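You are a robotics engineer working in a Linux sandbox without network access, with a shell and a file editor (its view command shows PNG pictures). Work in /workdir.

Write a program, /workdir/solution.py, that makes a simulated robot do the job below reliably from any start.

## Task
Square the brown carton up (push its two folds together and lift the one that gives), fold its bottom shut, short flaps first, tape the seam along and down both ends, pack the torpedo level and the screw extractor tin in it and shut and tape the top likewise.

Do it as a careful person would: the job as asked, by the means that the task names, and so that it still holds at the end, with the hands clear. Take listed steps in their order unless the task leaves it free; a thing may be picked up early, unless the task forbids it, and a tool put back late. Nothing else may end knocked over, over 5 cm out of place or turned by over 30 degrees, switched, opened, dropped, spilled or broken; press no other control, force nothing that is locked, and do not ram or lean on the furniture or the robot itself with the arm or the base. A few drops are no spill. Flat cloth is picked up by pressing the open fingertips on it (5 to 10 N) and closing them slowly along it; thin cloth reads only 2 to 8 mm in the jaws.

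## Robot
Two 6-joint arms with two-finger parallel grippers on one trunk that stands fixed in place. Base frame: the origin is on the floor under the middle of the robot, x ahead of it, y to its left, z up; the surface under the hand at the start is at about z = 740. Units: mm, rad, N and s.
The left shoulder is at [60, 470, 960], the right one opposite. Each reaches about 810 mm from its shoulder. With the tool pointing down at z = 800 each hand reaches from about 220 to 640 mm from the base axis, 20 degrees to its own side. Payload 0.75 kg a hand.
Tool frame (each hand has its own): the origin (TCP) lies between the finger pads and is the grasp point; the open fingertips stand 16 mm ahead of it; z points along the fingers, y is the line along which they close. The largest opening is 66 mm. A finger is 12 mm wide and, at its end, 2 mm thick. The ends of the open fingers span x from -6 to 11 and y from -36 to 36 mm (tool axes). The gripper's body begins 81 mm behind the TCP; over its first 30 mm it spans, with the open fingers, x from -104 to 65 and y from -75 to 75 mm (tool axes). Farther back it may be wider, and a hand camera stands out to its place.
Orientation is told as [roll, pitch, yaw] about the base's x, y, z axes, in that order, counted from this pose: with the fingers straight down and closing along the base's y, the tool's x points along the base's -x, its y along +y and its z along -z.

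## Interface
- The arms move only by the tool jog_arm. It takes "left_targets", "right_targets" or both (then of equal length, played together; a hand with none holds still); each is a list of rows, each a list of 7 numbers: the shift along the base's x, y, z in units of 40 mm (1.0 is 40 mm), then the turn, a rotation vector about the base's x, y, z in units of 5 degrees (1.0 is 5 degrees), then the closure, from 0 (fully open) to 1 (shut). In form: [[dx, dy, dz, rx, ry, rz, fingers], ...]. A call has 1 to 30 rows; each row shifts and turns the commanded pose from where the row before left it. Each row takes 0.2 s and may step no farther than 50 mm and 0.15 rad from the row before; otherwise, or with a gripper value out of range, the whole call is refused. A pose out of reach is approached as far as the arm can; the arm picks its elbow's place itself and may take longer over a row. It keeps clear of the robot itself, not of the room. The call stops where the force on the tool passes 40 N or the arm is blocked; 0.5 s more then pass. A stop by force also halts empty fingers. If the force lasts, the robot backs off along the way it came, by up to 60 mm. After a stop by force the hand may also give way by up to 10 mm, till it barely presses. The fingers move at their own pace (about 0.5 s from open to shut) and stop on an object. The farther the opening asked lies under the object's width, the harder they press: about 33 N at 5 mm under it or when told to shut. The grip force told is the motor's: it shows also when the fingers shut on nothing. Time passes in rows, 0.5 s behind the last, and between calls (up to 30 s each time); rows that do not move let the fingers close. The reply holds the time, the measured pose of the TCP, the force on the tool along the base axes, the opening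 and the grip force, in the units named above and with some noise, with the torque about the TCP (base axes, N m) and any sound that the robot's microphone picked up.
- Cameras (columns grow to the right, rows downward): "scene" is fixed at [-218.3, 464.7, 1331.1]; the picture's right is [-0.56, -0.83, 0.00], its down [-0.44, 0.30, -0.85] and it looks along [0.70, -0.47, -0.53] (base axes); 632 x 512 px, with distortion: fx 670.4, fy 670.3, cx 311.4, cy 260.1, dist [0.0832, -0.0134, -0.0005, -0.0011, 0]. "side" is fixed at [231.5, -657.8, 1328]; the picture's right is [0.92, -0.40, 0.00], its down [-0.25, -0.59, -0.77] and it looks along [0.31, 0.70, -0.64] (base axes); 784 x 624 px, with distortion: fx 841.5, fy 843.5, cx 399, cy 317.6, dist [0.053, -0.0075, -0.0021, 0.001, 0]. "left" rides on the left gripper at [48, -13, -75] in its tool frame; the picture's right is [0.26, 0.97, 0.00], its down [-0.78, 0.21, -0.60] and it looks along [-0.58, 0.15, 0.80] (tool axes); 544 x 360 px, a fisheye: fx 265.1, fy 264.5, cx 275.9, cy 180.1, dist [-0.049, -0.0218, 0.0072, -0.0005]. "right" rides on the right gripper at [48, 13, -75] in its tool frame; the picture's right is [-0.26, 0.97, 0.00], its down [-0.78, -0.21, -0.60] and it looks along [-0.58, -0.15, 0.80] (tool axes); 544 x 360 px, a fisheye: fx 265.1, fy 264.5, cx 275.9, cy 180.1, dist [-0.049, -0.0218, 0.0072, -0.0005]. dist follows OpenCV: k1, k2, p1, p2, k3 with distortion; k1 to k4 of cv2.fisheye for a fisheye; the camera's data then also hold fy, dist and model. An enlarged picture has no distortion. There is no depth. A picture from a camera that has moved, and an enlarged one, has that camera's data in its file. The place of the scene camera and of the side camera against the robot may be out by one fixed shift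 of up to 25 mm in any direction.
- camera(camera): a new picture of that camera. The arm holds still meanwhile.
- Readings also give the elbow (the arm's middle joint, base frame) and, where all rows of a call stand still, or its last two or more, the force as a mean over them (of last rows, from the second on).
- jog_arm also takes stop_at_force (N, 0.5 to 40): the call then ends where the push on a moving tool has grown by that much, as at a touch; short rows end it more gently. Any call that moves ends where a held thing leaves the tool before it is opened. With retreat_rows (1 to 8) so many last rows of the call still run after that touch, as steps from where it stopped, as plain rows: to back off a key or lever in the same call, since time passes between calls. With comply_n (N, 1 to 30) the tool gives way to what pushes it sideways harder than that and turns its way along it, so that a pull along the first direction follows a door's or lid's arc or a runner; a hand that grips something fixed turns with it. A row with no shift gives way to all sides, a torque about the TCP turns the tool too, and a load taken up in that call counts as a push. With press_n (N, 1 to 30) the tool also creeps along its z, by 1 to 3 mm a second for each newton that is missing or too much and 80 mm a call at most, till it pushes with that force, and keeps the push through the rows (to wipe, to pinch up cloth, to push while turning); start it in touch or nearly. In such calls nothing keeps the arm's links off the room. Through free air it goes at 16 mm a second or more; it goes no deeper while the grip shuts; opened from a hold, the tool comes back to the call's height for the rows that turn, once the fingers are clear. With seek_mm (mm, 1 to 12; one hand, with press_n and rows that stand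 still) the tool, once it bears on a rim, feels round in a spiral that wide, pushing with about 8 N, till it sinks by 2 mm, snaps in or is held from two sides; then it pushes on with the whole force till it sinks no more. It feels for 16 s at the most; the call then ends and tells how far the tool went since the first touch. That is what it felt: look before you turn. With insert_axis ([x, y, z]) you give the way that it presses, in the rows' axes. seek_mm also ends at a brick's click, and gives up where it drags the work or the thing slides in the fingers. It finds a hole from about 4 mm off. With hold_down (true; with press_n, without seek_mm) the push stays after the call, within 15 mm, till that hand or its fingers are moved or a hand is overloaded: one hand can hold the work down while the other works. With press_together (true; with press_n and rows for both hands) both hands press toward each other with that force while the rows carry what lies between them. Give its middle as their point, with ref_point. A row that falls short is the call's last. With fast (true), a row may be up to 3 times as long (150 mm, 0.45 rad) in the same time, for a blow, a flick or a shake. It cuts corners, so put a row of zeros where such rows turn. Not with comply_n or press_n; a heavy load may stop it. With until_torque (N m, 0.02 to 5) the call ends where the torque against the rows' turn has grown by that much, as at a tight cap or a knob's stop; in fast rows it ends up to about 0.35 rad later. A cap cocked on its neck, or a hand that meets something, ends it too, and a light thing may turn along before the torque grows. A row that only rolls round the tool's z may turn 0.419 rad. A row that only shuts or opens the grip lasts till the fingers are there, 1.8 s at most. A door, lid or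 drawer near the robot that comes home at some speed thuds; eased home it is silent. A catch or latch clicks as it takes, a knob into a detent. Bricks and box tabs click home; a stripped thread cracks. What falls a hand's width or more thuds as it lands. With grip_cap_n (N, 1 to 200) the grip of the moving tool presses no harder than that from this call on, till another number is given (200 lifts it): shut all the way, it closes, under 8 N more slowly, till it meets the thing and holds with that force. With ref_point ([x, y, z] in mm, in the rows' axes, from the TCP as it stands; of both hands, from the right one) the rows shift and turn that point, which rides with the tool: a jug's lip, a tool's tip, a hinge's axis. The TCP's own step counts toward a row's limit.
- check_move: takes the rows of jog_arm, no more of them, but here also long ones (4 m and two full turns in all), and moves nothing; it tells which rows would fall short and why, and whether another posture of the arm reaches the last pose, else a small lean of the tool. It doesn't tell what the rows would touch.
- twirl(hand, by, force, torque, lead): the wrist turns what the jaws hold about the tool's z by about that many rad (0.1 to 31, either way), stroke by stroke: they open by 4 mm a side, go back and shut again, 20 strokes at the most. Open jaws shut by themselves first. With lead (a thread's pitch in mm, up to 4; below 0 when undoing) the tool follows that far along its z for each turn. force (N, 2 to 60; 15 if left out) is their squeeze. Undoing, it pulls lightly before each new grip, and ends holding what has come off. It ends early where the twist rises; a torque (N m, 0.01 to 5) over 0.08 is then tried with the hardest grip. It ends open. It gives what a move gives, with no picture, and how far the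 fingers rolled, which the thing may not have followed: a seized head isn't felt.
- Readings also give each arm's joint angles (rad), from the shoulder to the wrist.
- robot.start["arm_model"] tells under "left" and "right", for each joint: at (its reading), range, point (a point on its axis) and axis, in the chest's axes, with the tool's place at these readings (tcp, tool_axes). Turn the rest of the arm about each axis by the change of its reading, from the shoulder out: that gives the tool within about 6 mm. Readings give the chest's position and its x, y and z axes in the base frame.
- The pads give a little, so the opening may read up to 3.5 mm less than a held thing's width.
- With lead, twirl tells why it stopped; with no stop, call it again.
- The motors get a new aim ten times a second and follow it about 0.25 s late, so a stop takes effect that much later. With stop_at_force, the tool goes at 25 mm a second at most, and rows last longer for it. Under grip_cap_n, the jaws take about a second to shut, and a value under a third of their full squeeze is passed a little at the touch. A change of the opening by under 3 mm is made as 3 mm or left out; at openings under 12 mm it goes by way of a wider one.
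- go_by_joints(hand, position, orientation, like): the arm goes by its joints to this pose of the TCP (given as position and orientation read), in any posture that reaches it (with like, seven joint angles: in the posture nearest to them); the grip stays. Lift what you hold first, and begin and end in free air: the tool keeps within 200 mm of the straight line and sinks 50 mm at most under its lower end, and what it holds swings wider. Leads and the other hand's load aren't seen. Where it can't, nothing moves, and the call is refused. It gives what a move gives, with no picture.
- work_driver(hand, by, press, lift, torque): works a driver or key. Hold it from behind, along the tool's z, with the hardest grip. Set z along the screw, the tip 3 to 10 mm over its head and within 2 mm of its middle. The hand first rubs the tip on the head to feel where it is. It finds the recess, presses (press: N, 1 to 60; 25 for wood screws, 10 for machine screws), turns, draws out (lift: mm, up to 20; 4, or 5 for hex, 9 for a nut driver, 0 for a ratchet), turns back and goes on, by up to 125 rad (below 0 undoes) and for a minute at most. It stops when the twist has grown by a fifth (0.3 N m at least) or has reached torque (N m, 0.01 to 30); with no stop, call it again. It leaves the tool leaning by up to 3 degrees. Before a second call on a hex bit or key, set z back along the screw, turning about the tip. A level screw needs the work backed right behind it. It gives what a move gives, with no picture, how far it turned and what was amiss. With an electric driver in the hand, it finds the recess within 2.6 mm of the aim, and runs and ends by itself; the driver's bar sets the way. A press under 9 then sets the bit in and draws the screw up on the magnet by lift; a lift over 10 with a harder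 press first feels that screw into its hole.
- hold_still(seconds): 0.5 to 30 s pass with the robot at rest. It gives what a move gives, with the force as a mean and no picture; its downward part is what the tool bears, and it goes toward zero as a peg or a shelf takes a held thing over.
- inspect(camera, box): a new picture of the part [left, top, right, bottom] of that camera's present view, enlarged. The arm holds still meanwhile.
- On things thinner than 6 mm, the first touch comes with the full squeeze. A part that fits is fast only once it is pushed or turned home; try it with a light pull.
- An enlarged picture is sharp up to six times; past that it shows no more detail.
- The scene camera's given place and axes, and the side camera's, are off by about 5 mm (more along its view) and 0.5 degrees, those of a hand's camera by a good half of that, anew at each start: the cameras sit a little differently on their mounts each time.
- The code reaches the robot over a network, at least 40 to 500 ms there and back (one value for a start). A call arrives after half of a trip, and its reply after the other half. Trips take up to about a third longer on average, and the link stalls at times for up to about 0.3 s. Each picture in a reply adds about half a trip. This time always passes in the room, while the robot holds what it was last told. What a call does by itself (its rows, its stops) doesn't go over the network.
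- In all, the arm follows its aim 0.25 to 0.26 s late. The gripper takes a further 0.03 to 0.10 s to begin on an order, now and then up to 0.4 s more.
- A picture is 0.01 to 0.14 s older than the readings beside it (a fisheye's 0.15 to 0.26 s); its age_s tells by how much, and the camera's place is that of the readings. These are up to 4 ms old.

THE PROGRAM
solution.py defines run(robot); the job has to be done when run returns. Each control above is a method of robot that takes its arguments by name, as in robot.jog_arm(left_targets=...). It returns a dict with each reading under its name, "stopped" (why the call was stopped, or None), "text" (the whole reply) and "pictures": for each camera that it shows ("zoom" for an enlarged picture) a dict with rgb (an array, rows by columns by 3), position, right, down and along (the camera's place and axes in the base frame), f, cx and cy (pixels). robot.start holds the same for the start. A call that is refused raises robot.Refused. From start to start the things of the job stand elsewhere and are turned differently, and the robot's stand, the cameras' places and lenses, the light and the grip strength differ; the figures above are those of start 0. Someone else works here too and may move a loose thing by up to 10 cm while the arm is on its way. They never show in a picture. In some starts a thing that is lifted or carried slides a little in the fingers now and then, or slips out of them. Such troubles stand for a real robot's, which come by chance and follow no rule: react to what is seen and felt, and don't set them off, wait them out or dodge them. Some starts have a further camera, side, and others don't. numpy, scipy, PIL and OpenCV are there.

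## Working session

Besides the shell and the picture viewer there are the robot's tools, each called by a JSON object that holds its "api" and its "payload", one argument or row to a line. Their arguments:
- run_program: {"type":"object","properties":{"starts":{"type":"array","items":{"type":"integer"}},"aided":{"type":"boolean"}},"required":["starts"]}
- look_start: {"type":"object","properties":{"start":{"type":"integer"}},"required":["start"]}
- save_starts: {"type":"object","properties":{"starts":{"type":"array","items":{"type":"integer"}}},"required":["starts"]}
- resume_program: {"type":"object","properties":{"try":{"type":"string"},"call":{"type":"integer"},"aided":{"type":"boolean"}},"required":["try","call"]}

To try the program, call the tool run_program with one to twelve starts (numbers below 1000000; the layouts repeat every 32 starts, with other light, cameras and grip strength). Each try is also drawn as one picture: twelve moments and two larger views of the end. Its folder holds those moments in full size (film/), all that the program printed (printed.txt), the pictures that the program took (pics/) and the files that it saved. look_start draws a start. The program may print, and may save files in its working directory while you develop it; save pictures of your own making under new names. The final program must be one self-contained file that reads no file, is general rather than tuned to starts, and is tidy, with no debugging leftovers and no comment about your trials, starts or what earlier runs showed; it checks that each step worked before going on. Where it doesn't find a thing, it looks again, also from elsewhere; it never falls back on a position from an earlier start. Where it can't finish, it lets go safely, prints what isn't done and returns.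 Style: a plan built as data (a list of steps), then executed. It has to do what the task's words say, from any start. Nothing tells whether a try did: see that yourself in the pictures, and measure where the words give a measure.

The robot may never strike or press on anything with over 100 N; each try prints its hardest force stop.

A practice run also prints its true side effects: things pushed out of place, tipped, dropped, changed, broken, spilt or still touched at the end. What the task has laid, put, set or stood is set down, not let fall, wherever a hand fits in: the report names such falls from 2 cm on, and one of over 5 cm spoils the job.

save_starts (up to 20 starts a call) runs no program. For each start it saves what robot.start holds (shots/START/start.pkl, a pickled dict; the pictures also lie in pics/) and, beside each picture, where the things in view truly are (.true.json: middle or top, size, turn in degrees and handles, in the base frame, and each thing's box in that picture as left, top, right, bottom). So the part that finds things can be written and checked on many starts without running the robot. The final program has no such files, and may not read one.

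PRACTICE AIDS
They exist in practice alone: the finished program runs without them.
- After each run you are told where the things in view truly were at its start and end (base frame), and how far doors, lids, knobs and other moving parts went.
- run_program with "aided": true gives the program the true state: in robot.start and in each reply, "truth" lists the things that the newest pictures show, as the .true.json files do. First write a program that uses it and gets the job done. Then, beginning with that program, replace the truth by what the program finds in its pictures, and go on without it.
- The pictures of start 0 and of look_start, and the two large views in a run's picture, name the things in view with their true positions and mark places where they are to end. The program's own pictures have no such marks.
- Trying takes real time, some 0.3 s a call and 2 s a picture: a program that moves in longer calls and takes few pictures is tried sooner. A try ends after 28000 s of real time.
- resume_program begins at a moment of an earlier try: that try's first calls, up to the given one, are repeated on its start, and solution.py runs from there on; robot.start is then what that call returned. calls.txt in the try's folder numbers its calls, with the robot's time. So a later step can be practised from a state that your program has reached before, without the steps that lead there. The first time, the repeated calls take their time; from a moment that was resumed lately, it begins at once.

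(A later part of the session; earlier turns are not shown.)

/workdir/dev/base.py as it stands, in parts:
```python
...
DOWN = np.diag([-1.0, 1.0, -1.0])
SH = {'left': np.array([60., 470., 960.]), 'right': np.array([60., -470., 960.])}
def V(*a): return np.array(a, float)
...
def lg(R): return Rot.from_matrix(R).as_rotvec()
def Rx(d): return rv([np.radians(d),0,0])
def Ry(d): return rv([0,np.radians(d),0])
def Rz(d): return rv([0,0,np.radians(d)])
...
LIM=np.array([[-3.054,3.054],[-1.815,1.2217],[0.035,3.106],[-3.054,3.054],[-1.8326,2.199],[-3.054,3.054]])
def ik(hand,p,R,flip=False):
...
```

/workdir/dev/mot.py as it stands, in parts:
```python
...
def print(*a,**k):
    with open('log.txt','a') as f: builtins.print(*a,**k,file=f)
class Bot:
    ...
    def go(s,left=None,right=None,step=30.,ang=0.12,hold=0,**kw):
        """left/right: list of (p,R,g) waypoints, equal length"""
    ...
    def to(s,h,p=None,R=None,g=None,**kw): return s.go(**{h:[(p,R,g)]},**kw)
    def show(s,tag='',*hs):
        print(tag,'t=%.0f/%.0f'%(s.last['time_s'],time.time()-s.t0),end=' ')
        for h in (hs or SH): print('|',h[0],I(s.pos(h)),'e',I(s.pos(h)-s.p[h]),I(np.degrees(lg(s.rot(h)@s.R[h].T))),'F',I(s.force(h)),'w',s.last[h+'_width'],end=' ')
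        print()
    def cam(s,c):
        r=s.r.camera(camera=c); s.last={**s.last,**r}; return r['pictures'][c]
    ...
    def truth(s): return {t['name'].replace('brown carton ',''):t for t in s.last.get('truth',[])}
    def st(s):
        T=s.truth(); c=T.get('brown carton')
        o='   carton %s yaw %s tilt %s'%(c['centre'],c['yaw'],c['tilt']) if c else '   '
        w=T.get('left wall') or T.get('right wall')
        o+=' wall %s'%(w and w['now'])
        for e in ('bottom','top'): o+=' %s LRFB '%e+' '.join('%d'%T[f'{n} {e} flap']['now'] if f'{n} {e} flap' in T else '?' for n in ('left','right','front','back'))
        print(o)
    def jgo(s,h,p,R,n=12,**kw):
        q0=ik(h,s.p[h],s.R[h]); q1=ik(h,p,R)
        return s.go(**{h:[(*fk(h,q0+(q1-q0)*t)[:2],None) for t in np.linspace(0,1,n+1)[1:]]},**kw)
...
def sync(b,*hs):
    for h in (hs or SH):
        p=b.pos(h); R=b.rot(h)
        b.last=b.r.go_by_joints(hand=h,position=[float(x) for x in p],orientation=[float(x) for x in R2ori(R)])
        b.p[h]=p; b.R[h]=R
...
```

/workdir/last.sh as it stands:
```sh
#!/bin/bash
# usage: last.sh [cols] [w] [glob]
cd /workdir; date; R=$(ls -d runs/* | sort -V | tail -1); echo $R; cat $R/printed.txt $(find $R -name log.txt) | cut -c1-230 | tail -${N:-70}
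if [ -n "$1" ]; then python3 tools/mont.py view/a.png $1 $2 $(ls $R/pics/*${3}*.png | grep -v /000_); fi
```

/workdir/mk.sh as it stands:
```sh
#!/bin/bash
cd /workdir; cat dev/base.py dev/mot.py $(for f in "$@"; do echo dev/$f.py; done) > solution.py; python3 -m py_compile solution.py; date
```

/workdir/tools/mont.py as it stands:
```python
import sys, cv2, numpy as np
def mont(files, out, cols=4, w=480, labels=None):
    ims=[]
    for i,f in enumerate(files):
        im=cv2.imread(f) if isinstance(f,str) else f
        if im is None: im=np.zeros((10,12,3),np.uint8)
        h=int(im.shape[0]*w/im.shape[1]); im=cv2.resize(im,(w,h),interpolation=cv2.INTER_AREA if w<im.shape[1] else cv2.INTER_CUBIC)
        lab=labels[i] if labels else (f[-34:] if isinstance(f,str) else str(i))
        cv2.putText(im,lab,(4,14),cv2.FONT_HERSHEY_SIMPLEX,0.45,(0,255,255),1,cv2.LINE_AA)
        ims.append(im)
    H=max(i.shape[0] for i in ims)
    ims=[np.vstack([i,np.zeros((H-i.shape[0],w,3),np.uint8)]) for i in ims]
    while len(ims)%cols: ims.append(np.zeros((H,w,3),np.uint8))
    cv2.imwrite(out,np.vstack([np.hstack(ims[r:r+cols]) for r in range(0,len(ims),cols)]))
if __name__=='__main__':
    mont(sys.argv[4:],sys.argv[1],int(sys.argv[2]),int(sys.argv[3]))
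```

```bash
cd /workdir; ./last.sh 5 320
```

```text
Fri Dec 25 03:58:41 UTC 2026
runs/019_start19
beside t=74/14 | l (364 45 856) e (-2 3 1) (1 0 1) F (-7 6 7) w 66.1 | r (354 -287 863) e (-1 0 8) (-1 1 -1) F (-8 -1 6) w 66.1 
   carton [361.0, -110.0, 742.0] yaw -92.0 tilt 0 wall 84.2 bottom LRFB 0 0 0 0 top LRFB 0 0 ? 0
0 t=76/17 | l (364 22 856) e (-1 5 1) (0 0 1) F (-9 10 7) w 65.8 | r (355 -262 862) e (-1 -1 7) (-1 1 -1) F (-6 -3 5) w 66.1 
   carton [362.0, -111.0, 742.0] yaw -92.0 tilt 0 wall 84.1 bottom LRFB 0 0 0 0 top LRFB 0 0 ? 0
-5 t=77/20 | l (366 19 856) e (1 6 1) (0 0 1) F (-10 17 7) w 66.1 | r (357 -260 862) e (1 -3 7) (-1 1 -1) F (-6 -8 5) w 66.1 
   carton [364.0, -119.0, 742.0] yaw -92.0 tilt 0 wall 88.1 bottom LRFB 0 0 0 0 top LRFB 0 0 ? 0
-10 t=78/24 | l (370 18 856) e (5 11 1) (0 0 2) F (-11 24 8) w 66.1 | r (362 -260 862) e (6 -9 7) (-1 1 -2) F (-6 -17 5) w 65.8 
   carton [368.0, -124.0, 742.0] yaw -91.0 tilt 0 wall 89.5 bottom LRFB 0 0 0 0 top LRFB 0 0 ? 0
-15 t=80/28 | l (375 17 856) e (10 15 1) (0 0 2) F (-12 32 9) w 66.1 | r (366 -261 862) e (10 -14 7) (-1 1 -4) F (-6 -26 7) w 65.8 
   carton [373.0, -132.0, 742.0] yaw -91.0 tilt 0 wall 92.6 bottom LRFB 0 0 0 0 top LRFB 0 0 ? 0
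15 t=81/31 | l (377 17 857) e (12 15 -13) (1 1 3) F (5 17 -8) w 66.1 | r (369 -260 869) e (13 -14 -1) (-1 1 -4) F (9 -25 -12) w 65.8 
    wall 91.0 bottom LRFB 0 0 0 0 top LRFB 0 0 ? 0
30 t=82/34 | l (376 18 860) e (12 16 -25) (2 2 3) F (10 12 -15) w 65.5 | r (369 -259 885) e (13 -13 0) (-1 2 -4) F (10 -21 -10) w 65.8 
    wall 87.3 bottom LRFB 0 0 0 0 top LRFB 0 0 ? 0
50 t=84/38 | l (377 18 879) e (12 16 -26) (2 2 3) F (8 15 -15) w 65.2 | r (370 -259 906) e (14 -13 1) (-1 2 -4) F (10 -22 -7) w 65.8 
    wall 86.4 bottom LRFB 0 0 0 0 top LRFB 0 0 ? 0
100 t=86/43 | l (381 17 928) e (16 15 -27) (2 2 3) F (8 16 -14) w 65.2 | r (372 -259 958) e (15 -13 3) (-1 2 -4) F (10 -23 -5) w 65.8 
   carton [378.0, -129.0, 826.0] yaw -92.0 tilt 7 wall 84.6 bottom LRFB 0 0 0 0 top LRFB 0 0 ? 0
   carton [377.0, -129.0, 826.0] yaw -92.0 tilt 6 wall 85.0 bottom LRFB 0 0 0 0 top LRFB 0 0 ? 0
turned t=96/59 | l (460 12 923) e (13 17 -7) (2 0 2) F (-13 26 4) w 66.1 | r (454 -268 933) e (7 -13 3) (-1 0 -1) F (-10 -18 4) w 65.8 
   carton [346.0, -136.0, 919.0] yaw -90.0 tilt 88 wall 92.3 bottom LRFB 0 0 0 0 top LRFB 0 0 0 0
down t=98/65 | l (463 10 884) e (16 15 12) (0 1 3) F (-8 19 13) w 65.8 | r (454 -269 877) e (7 -15 5) (-1 1 -1) F (-11 -17 6) w 65.8 
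   carton [347.0, -137.0, 879.0] yaw -91.0 tilt 90 wall 93.4 bottom LRFB 0 0 0 0 top LRFB 0 0 0 1
   carton [342.0, -134.0, 876.0] yaw -91.0 tilt 90 wall 92.0 bottom LRFB 0 0 0 0 top LRFB 0 0 0 0
```

View /workdir/view/a.png

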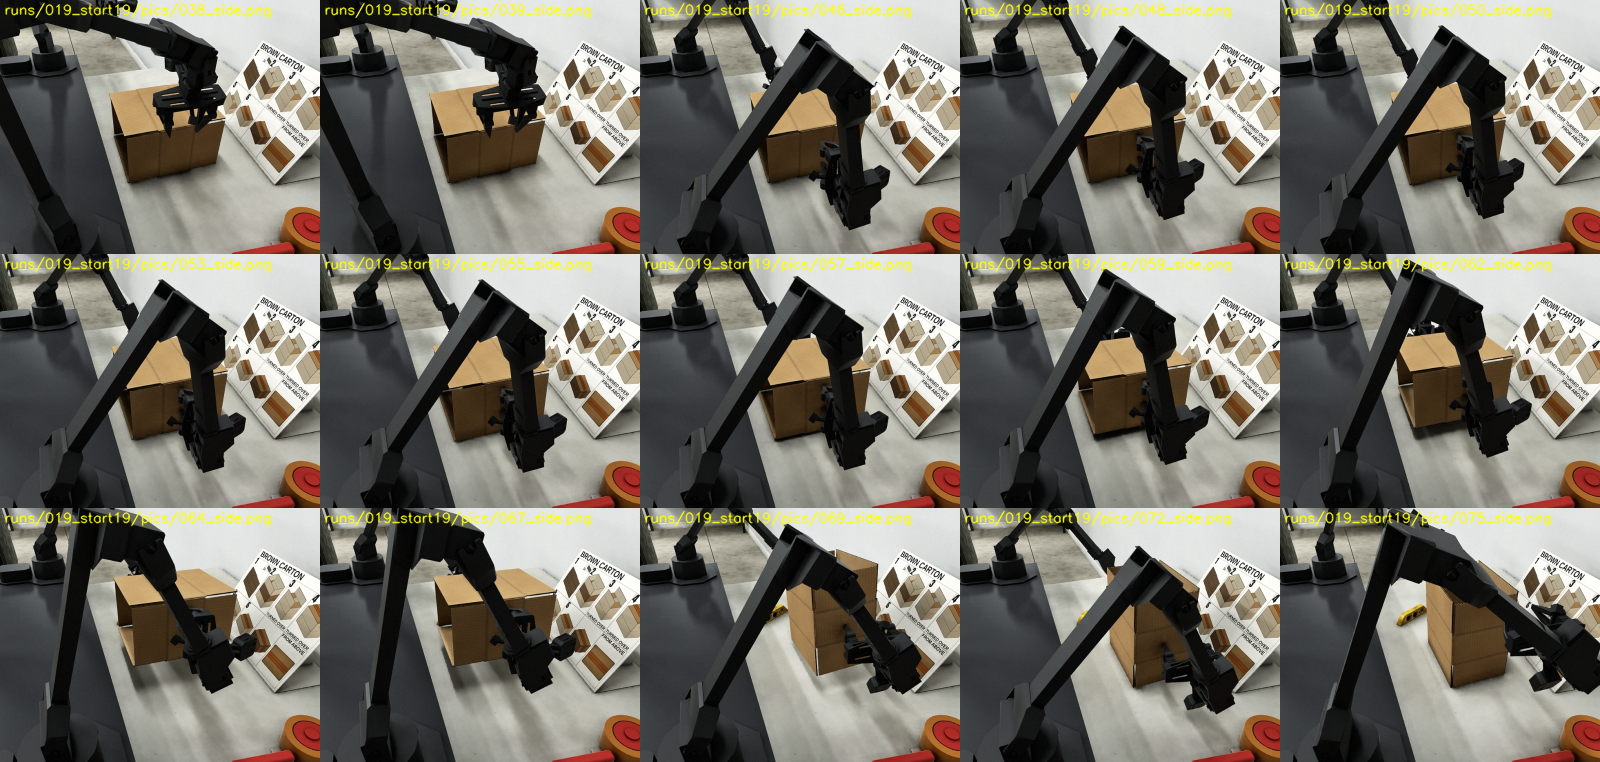

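```bash
cd /workdir; cat >> dev/mot.py <<'E'
def uframe(b):
    T=b.truth(); l=V(*T['left wall']['centre']); r=V(*T['right wall']['centre']); d=l-r
    return V(*((l+r)/2)[:2],740),Rz(np.degrees(np.arctan2(-d[0],d[1])))
def shorts(b,O,F,zh,look,amax=145,r=48):
    def pose(h,a,r=r,up=0):
        s=1 if h=='left' else -1
        R=F@Rx(-s*np.interp(a,[0,130],[38,22]))@Rz(-s*90)@DOWN; t=np.radians(a)
        p=O+F@V(0,s*(120-r*np.sin(t)+9*np.cos(t)),zh+r*np.cos(t)+9*np.sin(t)+up)
        return (p-16*R[:,2],R,0)
    def both(L,**kw): b.go(**{h:[pose(h,*l) for l in L] for h in SH},**kw)
    for h in SH: b.jgo(h,*pose(h,-35,r,60)[:2])
    both([(-25,)]); b.show('beside'); look()
    both([(a,) for a in range(-10,91,10)],step=10); b.show(90); look()
    both([(a,) for a in range(100,amax+1,5)],step=10,hold=2); b.show(amax); look()
    both([(110,),(90,),(90,r,100)],step=15); b.show('out'); look()
E
cat > dev/e6.py <<'E'
def run(robot):
    b=Bot(robot); b.cam('side')
    O,F=uframe(b); print(O,F[:,1])
    def look(): b.cam('side'); b.st()
    shorts(b,O,F,183,look)
    b.cam('left'); b.cam('right'); b.cam('scene')
E
./mk.sh e6
```

```text
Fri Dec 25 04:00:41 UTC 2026
```

{"api": "resume_program", "payload": {
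  "try": "019_start19",
  "call": 59,
  "aided": true
}}

```text
start 19: the program ran to its end; ended at 131 s after 16 calls; force stops 0; side effects: none; picture: runs/020_start19/film.png
truly, at the start (base frame, mm): brown carton middle [356.0, -142.0, 742.0], turned -91.0 degrees; torpedo level middle [343.0, 150.0, 759.0], turned -143.0 degrees; brown carton inside top [311.0, -141.0, 828.0], turned -91.0 degrees; screw extractor tin middle [520.0, 143.0, 755.0], turned -100.0 degrees; brown carton left wall middle [357.0, -106.0, 749.0], turned to 2.0 degrees (shut 90.0, open 0.0); brown carton left bottom flap middle [267.0, -105.0, 749.0], turned to 0.0 degrees (shut 90.0, open 0.0); brown carton front bottom flap middle [262.0, -140.0, 742.0], turned to 0.0 degrees (shut 90.0, open 0.0); brown carton left top flap middle [447.0, -108.0, 749.0], turned to 0.0 degrees (shut 90.0, open 0.0); brown carton front top flap middle [450.0, -143.0, 742.0], turned to 0.0 degrees (shut 90.0, open 0.0); brown carton back wall middle [353.0, -311.0, 752.0], turned to 178.0 degrees (shut 90.0, open 0.0); brown carton back bottom flap middle [259.0, -310.0, 752.0], turned to 0.0 degrees (shut 90.0, open 0.0); brown carton back top flap middle [447.0, -313.0, 752.0], turned to 0.0 degrees (shut 90.0, open 0.0); brown carton right wall middle [352.0, -347.0, 745.0], turned to 2.0 degrees (shut 90.0, open 0.0); brown carton right bottom flap middle [263.0, -345.0, 745.0], turned to -0.0 degrees (shut 90.0, open 0.0); brown carton right top flap middle [442.0, -348.0, 745.0], turned to -0.0 degrees (shut 90.0, open 0.0)
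truly, at the end (base frame, mm): brown carton middle [340.0, -131.0, 876.0], turned -91.0 degrees; torpedo level middle [337.0, 166.0, 759.0], turned -148.0 degrees; brown carton inside top [427.0, -132.0, 921.0], turned -91.0 degrees; screw extractor tin middle [520.0, 143.0, 755.0], turned -100.0 degrees; brown carton right bottom flap middle [426.0, -217.0, 943.0], turned to 63.2 degrees (shut 90.0, open 0.0); brown carton left bottom flap middle [428.0, -54.0, 931.0], turned to 80.2 degrees (shut 90.0, open 0.0); brown carton left wall middle [429.0, -11.0, 876.0], turned to 89.3 degrees (shut 90.0, open 0.0); brown carton right wall middle [425.0, -255.0, 876.0], turned to 89.3 degrees (shut 90.0, open 0.0); brown carton back bottom flap middle [514.0, -136.0, 970.0], turned to 0.0 degrees (shut 90.0, open 0.0); brown carton front bottom flap middle [340.0, -131.0, 970.0], turned to 0.4 degrees (shut 90.0, open 0.0); brown carton back wall middle [514.0, -136.0, 876.0], turned to 90.7 degrees (shut 90.0, open 0.0); brown carton left top flap middle [429.0, -11.0, 787.0], turned to -0.0 degrees (shut 90.0, open 0.0); brown carton right top flap middle [425.0, -255.0, 787.0], turned to -0.0 degrees (shut 90.0, open 0.0); brown carton front top flap middle [341.0, -131.0, 783.0], turned to 1.7 degrees (shut 90.0, open 0.0); brown carton back top flap middle [514.0, -136.0, 783.0], turned to -0.3 degrees (shut 90.0, open 0.0); leaflet middle [717.0, -166.0, 873.0], turned -95.0 degrees
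truly, parts that move: brown carton left wall turns from 90 (shut) to 0 (open) degrees: 2 at the start, 2 to 93.4 on the way, 89.3 at the end; brown carton left bottom flap turns from 90 (shut) to 0 (open) degrees: 0 at the start, 0 to 149.2 on the way, 80.2 at the end; brown carton front bottom flap turns from 90 (shut) to 0 (open) degrees: 0 at the start, 0 to 0.4 on the way, 0.4 at the end; brown carton left top flap turns from 90 (shut) to 0 (open) degrees: 0 at the start, 0 to 0 on the way, -0 at the end; brown carton front top flap turns from 90 (shut) to 0 (open) degrees: 0 at the start, 0 to 2.4 on the way, 1.7 at the end; brown carton back wall turns from 90 (shut) to 0 (open) degrees: 178 at the start, 86.6 to 178 on the way, 90.7 at the end; brown carton back bottom flap turns from 90 (shut) to 0 (open) degrees: 0 at the start, 0 to 0 on the way, 0 at the end; brown carton back top flap turns from 90 (shut) to 0 (open) degrees: 0 at the start, -0.5 to 1.1 on the way, -0.3 at the end
```

```bash
cd /workdir; ./last.sh 4 400
```

```text
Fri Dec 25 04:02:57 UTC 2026
runs/020_start19
[ 429.5 -133.   740. ] [0.02 1.   0.  ]
beside t=121/21 | l (434 31 992) e (1 6 17) (2 -1 -1) F (2 -1 5) w 66.1 | r (427 -296 992) e (1 -5 17) (0 -1 2) F (2 -1 4) w 66.1 
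   carton [342.0, -134.0, 876.0] yaw -91.0 tilt 90 wall 92.0 bottom LRFB 0 0 0 0 top LRFB 0 0 0 0
90 t=124/27 | l (434 -47 966) e (3 6 20) (1 0 -1) F (-14 19 -1) w 65.8 | r (426 -215 962) e (-2 -3 16) (1 -1 2) F (-10 -6 4) w 66.1 
   carton [340.0, -133.0, 876.0] yaw -91.0 tilt 90 wall 90.1 bottom LRFB 60 62 0 0 top LRFB 0 0 2 0
145 t=128/33 | l (424 -42 897) e (-7 0 -6) (3 1 -2) F (18 -26 2) w 65.8 | r (426 -221 924) e (-1 3 20) (1 -1 2) F (3 4 8) w 66.1 
   carton [339.0, -133.0, 876.0] yaw -91.0 tilt 90 wall 89.6 bottom LRFB 149 119 0 0 top LRFB 0 0 2 0
   TEXT ['left hand out of reach, approached as far as the arm can: row 6 (row 6: the arm is stretched; short by 13.0 mm and 0.0 rad)']
out t=130/37 | l (429 -50 972) e (-2 4 -74) (2 0 -2) F (-4 4 0) w 66.1 | r (426 -214 969) e (-2 -2 -77) (-1 1 3) F (-1 0 -8) w 66.1 
   carton [340.0, -131.0, 876.0] yaw -91.0 tilt 90 wall 89.3 bottom LRFB 80 63 0 0 top LRFB 0 0 1 0
```

View /workdir/view/a.png

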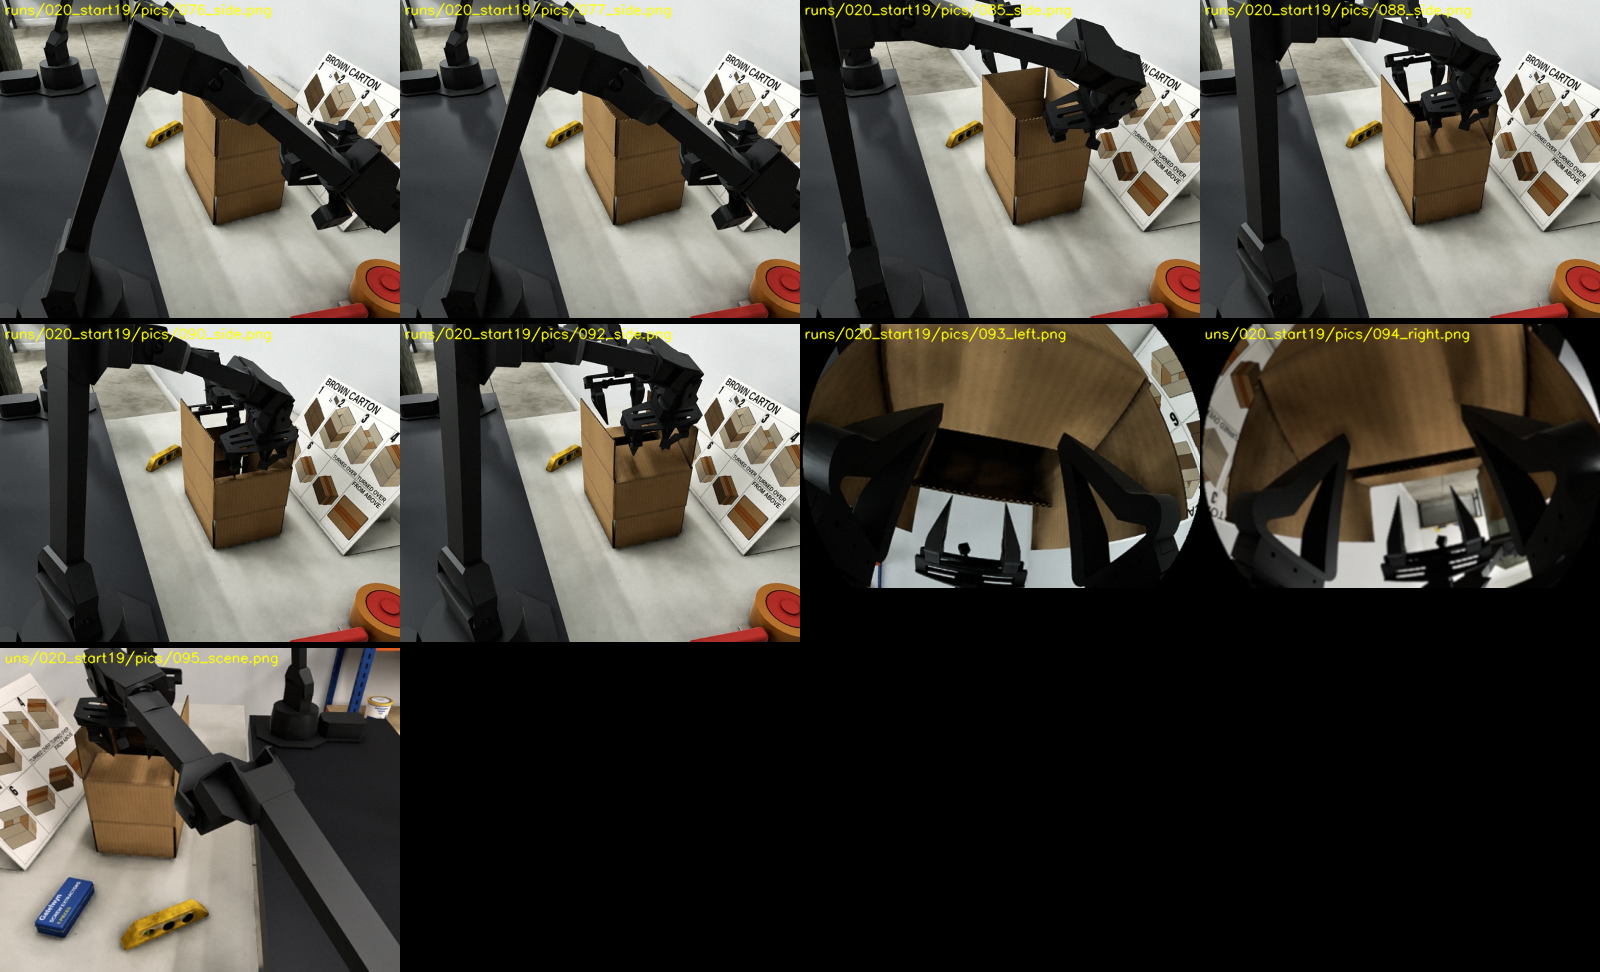

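```bash
cd /workdir; cat >> dev/mot.py <<'E'
def longs(b,O,F,zh,look,r=68):
    def pose(h,a,r=r,up=0):
        s=1 if h=='left' else -1
        R=F@Ry(-s*np.interp(a,[0,60],[15,0]))@Rx(-s*40)@Rz(-s*90)@DOWN; t=np.radians(a)
        p=O+F@V(-s*(85-r*np.sin(t)+7*np.cos(t)),s*45,zh+r*np.cos(t)+7*np.sin(t)+up)
        return (p-16*R[:,2],R,1)
    def both(L,**kw): b.go(**{h:[pose(h,*l) for l in L] for h in SH},**kw)
    both([(0,r,60),(-25,r,50),(-20,)]); b.show('beside'); look()
    for a0,a1 in ((-10,20),(25,45),(50,70),(75,95)):
        both([(a,) for a in range(a0,a1+1,5)],step=10); b.show(a1); look()
E
cat > dev/e6.py <<'E'
def run(robot):
    b=Bot(robot); sync(b); b.cam('side')
    O,F=uframe(b); print(O,F[:,1])
    def look(): b.cam('side'); b.st()
    b.go(left=[(b.p['left']+V(-20,40,50),None,None)],right=[(b.p['right']+V(0,-30,60),None,None)])
    longs(b,O,F,187,look)
    b.cam('left'); b.cam('right'); b.cam('scene')
E
./mk.sh e6
```

```text
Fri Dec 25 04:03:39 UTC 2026
```

{"api": "resume_program", "payload": {
  "try": "020_start19",
  "call": 75,
  "aided": true
}}

```text
start 19: the program ran to its end; ended at 146 s after 17 calls; force stops 3, the hardest at 40 N; side effects: pa carton back bottom is still touched; pa carton front bottom is still touched; picture: runs/021_start19/film.png
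truly, at the start (base frame, mm): brown carton middle [356.0, -142.0, 742.0], turned -91.0 degrees; torpedo level middle [343.0, 150.0, 759.0], turned -143.0 degrees; brown carton inside top [311.0, -141.0, 828.0], turned -91.0 degrees; screw extractor tin middle [520.0, 143.0, 755.0], turned -100.0 degrees; brown carton left wall middle [357.0, -106.0, 749.0], turned to 2.0 degrees (shut 90.0, open 0.0); brown carton left bottom flap middle [267.0, -105.0, 749.0], turned to 0.0 degrees (shut 90.0, open 0.0); brown carton front bottom flap middle [262.0, -140.0, 742.0], turned to 0.0 degrees (shut 90.0, open 0.0); brown carton left top flap middle [447.0, -108.0, 749.0], turned to 0.0 degrees (shut 90.0, open 0.0); brown carton front top flap middle [450.0, -143.0, 742.0], turned to 0.0 degrees (shut 90.0, open 0.0); brown carton back wall middle [353.0, -311.0, 752.0], turned to 178.0 degrees (shut 90.0, open 0.0); brown carton back bottom flap middle [259.0, -310.0, 752.0], turned to 0.0 degrees (shut 90.0, open 0.0); brown carton back top flap middle [447.0, -313.0, 752.0], turned to 0.0 degrees (shut 90.0, open 0.0); brown carton right wall middle [352.0, -347.0, 745.0], turned to 2.0 degrees (shut 90.0, open 0.0); brown carton right bottom flap middle [263.0, -345.0, 745.0], turned to -0.0 degrees (shut 90.0, open 0.0); brown carton right top flap middle [442.0, -348.0, 745.0], turned to -0.0 degrees (shut 90.0, open 0.0)
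truly, at the end (base frame, mm): brown carton middle [360.0, -113.0, 876.0], turned -121.0 degrees; torpedo level middle [337.0, 166.0, 759.0], turned -148.0 degrees; screw extractor tin middle [520.0, 143.0, 755.0], turned -100.0 degrees; brown carton front bottom flap middle [362.0, -114.0, 970.0], turned to 3.1 degrees (shut 90.0, open 0.0); brown carton back bottom flap middle [506.0, -198.0, 970.0], turned to 6.7 degrees (shut 90.0, open 0.0); brown carton right bottom flap middle [391.0, -227.0, 943.0], turned to 63.3 degrees (shut 90.0, open 0.0); brown carton back wall middle [510.0, -201.0, 877.0], turned to 89.1 degrees (shut 90.0, open 0.0); brown carton left bottom flap middle [477.0, -89.0, 931.0], turned to 80.1 degrees (shut 90.0, open 0.0); brown carton right wall middle [372.0, -261.0, 877.0], turned to 90.9 degrees (shut 90.0, open 0.0); brown carton left wall middle [499.0, -53.0, 877.0], turned to 90.9 degrees (shut 90.0, open 0.0); brown carton front top flap middle [361.0, -113.0, 783.0], turned to 0.4 degrees (shut 90.0, open 0.0); brown carton back top flap middle [510.0, -201.0, 783.0], turned to -0.2 degrees (shut 90.0, open 0.0); brown carton right top flap middle [372.0, -261.0, 787.0], turned to -0.0 degrees (shut 90.0, open 0.0); brown carton left top flap middle [499.0, -53.0, 787.0], turned to -0.0 degrees (shut 90.0, open 0.0); leaflet middle [717.0, -166.0, 873.0], turned -95.0 degrees; red tape gun middle [518.0, -537.0, 769.0], turned -8.0 degrees
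truly, parts that move: brown carton left wall turns from 90 (shut) to 0 (open) degrees: 2 at the start, 2 to 92 on the way, 90.9 at the end; brown carton left bottom flap turns from 90 (shut) to 0 (open) degrees: 0 at the start, 0 to 149.2 on the way, 80.1 at the end; brown carton front bottom flap turns from 90 (shut) to 0 (open) degrees: 0 at the start, 0 to 3.2 on the way, 3.1 at the end; brown carton left top flap turns from 90 (shut) to 0 (open) degrees: 0 at the start, 0 to 0 on the way, -0 at the end; brown carton front top flap turns from 90 (shut) to 0 (open) degrees: 0 at the start, 0 to 2.4 on the way, 0.4 at the end; brown carton back wall turns from 90 (shut) to 0 (open) degrees: 178 at the start, 88 to 178 on the way, 89.1 at the end; brown carton back bottom flap turns from 90 (shut) to 0 (open) degrees: 0 at the start, 0 to 7.2 on the way, 6.7 at the end; brown carton back top flap turns from 90 (shut) to 0 (open) degrees: 0 at the start, -0.5 to 0.4 on the way, -0.2 at the end
```

```bash
cd /workdir; ./last.sh 4 400
```

```text
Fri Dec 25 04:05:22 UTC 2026
runs/021_start19
[ 427. -133.  740.] [0.02 1.   0.  ]
beside t=136/7 | l (309 -76 988) e (-1 0 -12) (1 1 0) F (4 -8 4) w 0.0 | r (543 -190 979) e (-1 0 -22) (-1 2 0) F (22 7 2) w 0.0 
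   carton [339.0, -128.0, 876.0] yaw -90.0 tilt 90 wall 89.0 bottom LRFB 80 63 0 0 top LRFB 0 0 1 0
20 t=139/11 | l (352 -76 996) e (-5 1 -9) (1 0 0) F (-13 16 -3) w 0.0 | r (502 -195 983) e (5 -5 -22) (-1 2 0) F (21 4 2) w 0.0 
   carton [348.0, -110.0, 876.0] yaw -107.0 tilt 90 wall 90.9 bottom LRFB 80 63 3 6 top LRFB 0 0 0 0
   TEXT ['stopped in row 5 (left hand): the force on the tool passed its limit at 40 N (the readings are from after the stop); the commanded pose is now the measured one']
STOPPED stopped in row 5 (left hand): the force on the tool passed its limit at 40 N (the readings are from after the stop); the commanded pose is now the measured one
45 t=141/16 | l (358 -85 995) e (0 0 0) (0 0 0) F (9 -12 4) w 0.0 | r (497 -220 987) e (0 0 0) (0 0 0) F (-12 -6 -3) w 0.0 
   carton [353.0, -115.0, 876.0] yaw -116.0 tilt 90 wall 91.0 bottom LRFB 80 63 2 6 top LRFB 0 0 0 0
   TEXT ['stopped in row 5 (left hand): the force on the tool passed its limit at 40 N (the readings are from after the stop); the commanded pose is now the measured one']
STOPPED stopped in row 5 (left hand): the force on the tool passed its limit at 40 N (the readings are from after the stop); the commanded pose is now the measured one
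70 t=143/20 | l (362 -81 995) e (0 0 0) (0 0 0) F (-3 5 -1) w 0.0 | r (495 -219 988) e (0 0 0) (0 0 0) F (-12 -4 -6) w 0.0 
   carton [357.0, -111.0, 876.0] yaw -118.0 tilt 90 wall 91.0 bottom LRFB 80 63 3 7 top LRFB 0 0 0 0
   TEXT ['stopped in row 6 (left hand): the force on the tool passed its limit at 40 N (the readings are from after the stop); the commanded pose is now the measured one']
STOPPED stopped in row 6 (left hand): the force on the tool passed its limit at 40 N (the readings are from after the stop); the commanded pose is now the measured one
95 t=145/24 | l (366 -85 995) e (0 0 0) (0 0 0) F (8 -11 4) w 0.0 | r (494 -228 988) e (0 0 0) (0 0 0) F (-12 -6 -4) w 0.0 
   carton [360.0, -113.0, 876.0] yaw -121.0 tilt 90 wall 90.9 bottom LRFB 80 63 3 6 top LRFB 0 0 0 0
```

View /workdir/view/a.png

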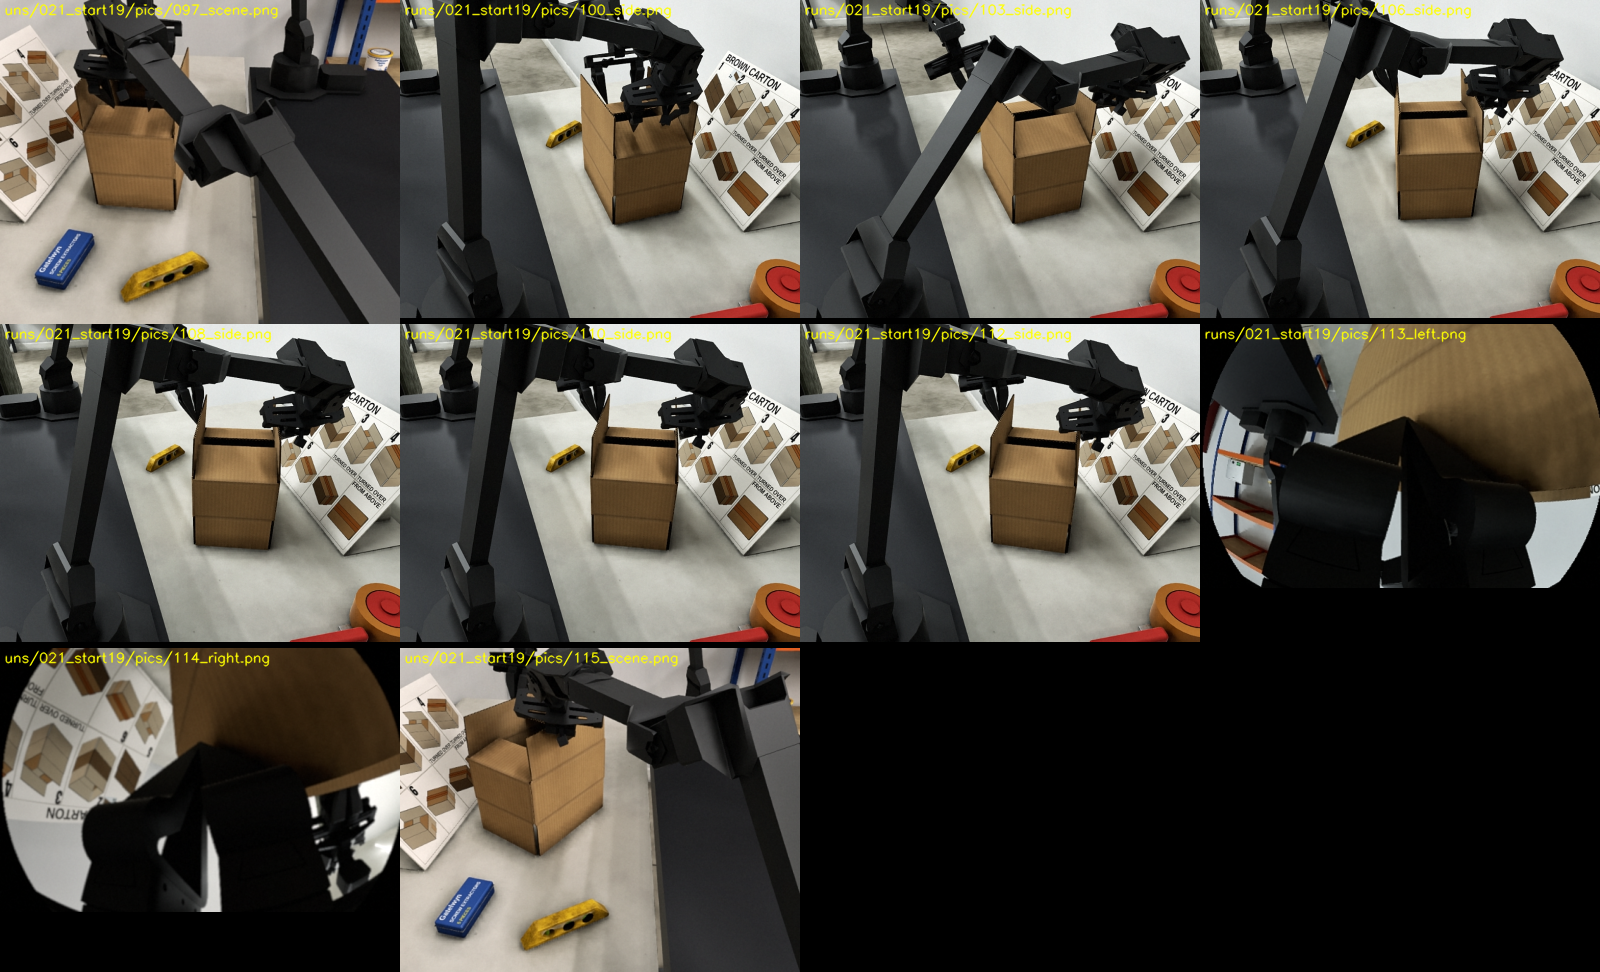

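```bash
cd /workdir; grep -h TEXT runs/00[6-9]*/log.txt | cut -c1-330 | head; cat > /tmp/t.py <<'E'
exec(open('/workdir/dev/base.py').read())
def gun(p,psi,lean,gam,gu=-187):
    t=V(np.cos(np.radians(psi)),np.sin(np.radians(psi)),0); L=np.radians(lean)
    u=-(t*np.sin(L)+V(0,0,np.cos(L))); v=-t*np.cos(L)+V(0,0,np.sin(L)); G=np.column_stack([u,v,np.cross(u,v)])
    return p+G@V(gu,32,4),G@Ry(gam)@DOWN
def path(c,psi,zt):
    t=V(np.cos(np.radians(psi)),np.sin(np.radians(psi)),0); C=V(*c,0)
    return [(C+t*s+V(0,0,zt+z),l) for s,z,l in ((-160,-60,0),(-136,-60,0),(-136,12,0),(-60,12,20),(60,12,45),(136,12,60),(136,-60,60),(150,-60,30),(170,-20,20))]
def ev(c,psi,gam,flip):
    m=9; dmax=0; xmin=999
    for zt in (926,841):
        for p,l in path(c,psi,zt):
            P,R=gun(p,psi,l,gam)
            if flip: R=R@Rz(180)
            q=ik('right',P,R)
            if q is None: return None
            w=P-R[:,2]*L3; dmax=max(dmax,np.linalg.norm(w-SH['right'])); xmin=min(xmin,w[0],P[0])
            m=min(m,np.minimum(q-LIM[:,0],LIM[:,1]-q).min())
    return m,dmax,xmin
for gam in (-36,-15,0,20):
  for psi in (90,120,150,180,210,240):
    o=[]
    for cx in (330,380,430,480):
      ok=[cy for cy in range(-350,101,50) if any((r:=ev((cx,cy),psi,gam,f)) and r[0]>0.1 and r[1]<585 for f in (0,1))]
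      if ok: o.append(f'{cx}:{ok[0]}..{ok[-1]}')
    print(gam,psi,o)
E
python3 /tmp/t.py
```

```text
   TEXT ["right hand out of reach, approached as far as the arm can: row 13 (row 13: the arm would meet the robot's body; short by 5.0 mm and 0.0 rad)"]
-36 90 ['330:-350..-350', '380:-350..-350', '430:-350..-350']
-36 120 ['330:-350..-200', '380:-350..-200', '430:-350..-200', '480:-350..-200']
-36 150 ['330:-350..0', '380:-350..0', '430:-350..0', '480:-350..-100']
-36 180 ['330:-250..-50', '380:-200..-150']
-36 210 []
-36 240 []
-15 90 ['330:-350..-350', '380:-350..-250', '430:-350..-350', '480:-350..-350']
-15 120 ['330:-350..-150', '380:-350..-150', '430:-350..-150', '480:-350..-100']
-15 150 ['330:-300..50', '380:-300..100', '430:-250..50', '480:-350..50']
-15 180 ['380:-150..-50']
-15 210 []
-15 240 []
0 90 ['330:-200..-200', '380:-350..-200', '430:-350..-350', '480:-350..-350']
0 120 ['330:-350..-200', '380:-350..-150', '430:-350..-150', '480:-350..-100']
0 150 ['330:-250..-50', '380:-150..0', '430:-50..100', '480:-350..100']
0 180 ['380:-150..-100', '430:-200..-150']
0 210 []
0 240 []
20 90 ['380:-200..-200', '430:-350..-200', '480:-200..-200']
20 120 ['330:-350..-300', '380:-300..-250', '430:-250..-250', '480:-200..-200']
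20 150 ['330:-250..-250', '430:-300..-250', '480:-350..-150']
20 180 ['330:-150..0', '380:-250..-50', '430:-300..-250']
20 210 []
20 240 []
```

```bash
cd /workdir; cat > dev/e6.py <<'E'
def run(robot):
    b=Bot(robot); b.g['right']=1
    print({k:(v if k not in('pictures','arm_model','truth','text') else '') for k,v in robot.start.items() if 'right' in k or not k.startswith('left')})
    def gun(p,psi,lean,gam,gu=-187):
        t=V(np.cos(np.radians(psi)),np.sin(np.radians(psi)),0); L=np.radians(lean)
        u=-(t*np.sin(L)+V(0,0,np.cos(L))); v=-t*np.cos(L)+V(0,0,np.sin(L)); G=np.column_stack([u,v,np.cross(u,v)])
        return p+G@V(gu,32,4),G@Ry(gam)@DOWN
    b.to('right',*gun(V(480,-200,950),150,0,-36)); b.show()
    def path(c,psi,zt):
        t=V(np.cos(np.radians(psi)),np.sin(np.radians(psi)),0); C=V(*c,0)
        return [(C+t*s+V(0,0,zt+z),l) for s,z,l in ((-136,-60,0),(-136,12,0),(-60,12,20),(60,12,45),(136,12,60),(136,-60,60),(150,-60,30),(170,-20,20))]
    for gam in (-36,-10):
      for psi in (125,140,155,170):
        for c in ((380,-120),(430,-120),(430,-30)):
          for zt in (926,841):
            p0,R0=b.p['right'],b.R['right']; rows=[]
            for p,l in path(c,psi,zt):
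                P,R=gun(p,psi,l,gam); rows.append([*((P-p0)/40),*(np.degrees(lg(R@R0.T))/5),1.]); p0,R0=P,R
            r=robot.check_move(right_targets=[[float(x) for x in q] for q in rows])
            print(gam,psi,c,zt,r['text'][:200].replace('\n',' '))
E
./mk.sh e6
```

```text
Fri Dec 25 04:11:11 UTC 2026
```

{"api": "resume_program", "payload": {
  "try": "006_start25",
  "call": 16,
  "aided": true
}}

```text
start 25: the program ran to its end; ended at 48 s after 49 calls; force stops 0; side effects: pa gun is still touched; picture: runs/022_start25/film.png
truly, at the start (base frame, mm): brown carton middle [433.0, -127.0, 742.0], turned -91.0 degrees; torpedo level middle [295.0, 68.0, 759.0], turned 3.0 degrees; brown carton inside top [388.0, -127.0, 828.0], turned -91.0 degrees; screw extractor tin middle [549.0, 141.0, 755.0], turned 117.0 degrees; brown carton back bottom flap middle [337.0, -296.0, 752.0], turned to 0.0 degrees (shut 90.0, open 0.0); brown carton back wall middle [431.0, -297.0, 752.0], turned to 178.0 degrees (shut 90.0, open 0.0); brown carton front bottom flap middle [339.0, -127.0, 742.0], turned to 0.0 degrees (shut 90.0, open 0.0); brown carton left bottom flap middle [343.0, -92.0, 749.0], turned to 0.0 degrees (shut 90.0, open 0.0); brown carton left wall middle [433.0, -92.0, 749.0], turned to 2.0 degrees (shut 90.0, open 0.0); brown carton right bottom flap middle [341.0, -332.0, 745.0], turned to -0.0 degrees (shut 90.0, open 0.0); brown carton right wall middle [431.0, -333.0, 745.0], turned to 2.0 degrees (shut 90.0, open 0.0); brown carton back top flap middle [525.0, -298.0, 752.0], turned to 0.0 degrees (shut 90.0, open 0.0); brown carton front top flap middle [527.0, -128.0, 742.0], turned to 0.0 degrees (shut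 90.0, open 0.0); brown carton left top flap middle [523.0, -93.0, 749.0], turned to 0.0 degrees (shut 90.0, open 0.0); brown carton right top flap middle [521.0, -333.0, 745.0], turned to -0.0 degrees (shut 90.0, open 0.0); leaflet middle [690.0, -160.0, 873.0], turned -93.0 degrees
truly, at the end (base frame, mm): brown carton middle [433.0, -127.0, 742.0], turned -91.0 degrees; torpedo level middle [295.0, 68.0, 759.0], turned 3.0 degrees; brown carton inside top [388.0, -127.0, 828.0], turned -91.0 degrees; screw extractor tin middle [549.0, 141.0, 755.0], turned 117.0 degrees; red tape gun middle [530.0, -223.0, 1076.0], turned -142.0 degrees; leaflet middle [690.0, -160.0, 873.0], turned -93.0 degrees; brown carton back top flap middle [525.0, -298.0, 752.0], turned to 0.0 degrees (shut 90.0, open 0.0); brown carton back wall middle [431.0, -297.0, 752.0], turned to 178.0 degrees (shut 90.0, open 0.0); brown carton front top flap middle [527.0, -128.0, 742.0], turned to 0.0 degrees (shut 90.0, open 0.0); brown carton left top flap middle [523.0, -93.0, 749.0], turned to 0.0 degrees (shut 90.0, open 0.0); brown carton right top flap middle [521.0, -333.0, 745.0], turned to -0.0 degrees (shut 90.0, open 0.0); brown carton left wall middle [433.0, -92.0, 749.0], turned to 2.0 degrees (shut 90.0, open 0.0); brown carton right wall middle [431.0, -333.0, 745.0], turned to 2.0 degrees (shut 90.0, open 0.0); brown carton back bottom flap middle [337.0, -296.0, 752.0], turned to 0.0 degrees (shut 90.0, open 0.0); brown carton front bottom flap middle [339.0, -127.0, 742.0], turned to 0.0 degrees (shut 90.0, open 0.0); brown carton left bottom flap middle [343.0, -92.0, 749.0], turned to 0.0 degrees (shut 90.0, open 0.0)
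truly, parts that move: brown carton back bottom flap turns from 90 (shut) to 0 (open) degrees: 0 at the start, 0 to 0 on the way, 0 at the end; brown carton back wall turns from 90 (shut) to 0 (open) degrees: 178 at the start, 178 to 178 on the way, 178 at the end; brown carton front bottom flap turns from 90 (shut) to 0 (open) degrees: 0 at the start, 0 to 0 on the way, 0 at the end; brown carton left bottom flap turns from 90 (shut) to 0 (open) degrees: 0 at the start, 0 to 0 on the way, 0 at the end; brown carton left wall turns from 90 (shut) to 0 (open) degrees: 2 at the start, 2 to 2 on the way, 2 at the end; brown carton right bottom flap turns from 90 (shut) to 0 (open) degrees: -0 at the start, -0 to -0 on the way, -0 at the end; brown carton right wall turns from 90 (shut) to 0 (open) degrees: 2 at the start, 2 to 2 on the way, 2 at the end; brown carton back top flap turns from 90 (shut) to 0 (open) degrees: 0 at the start, 0 to 0 on the way, 0 at the end
```

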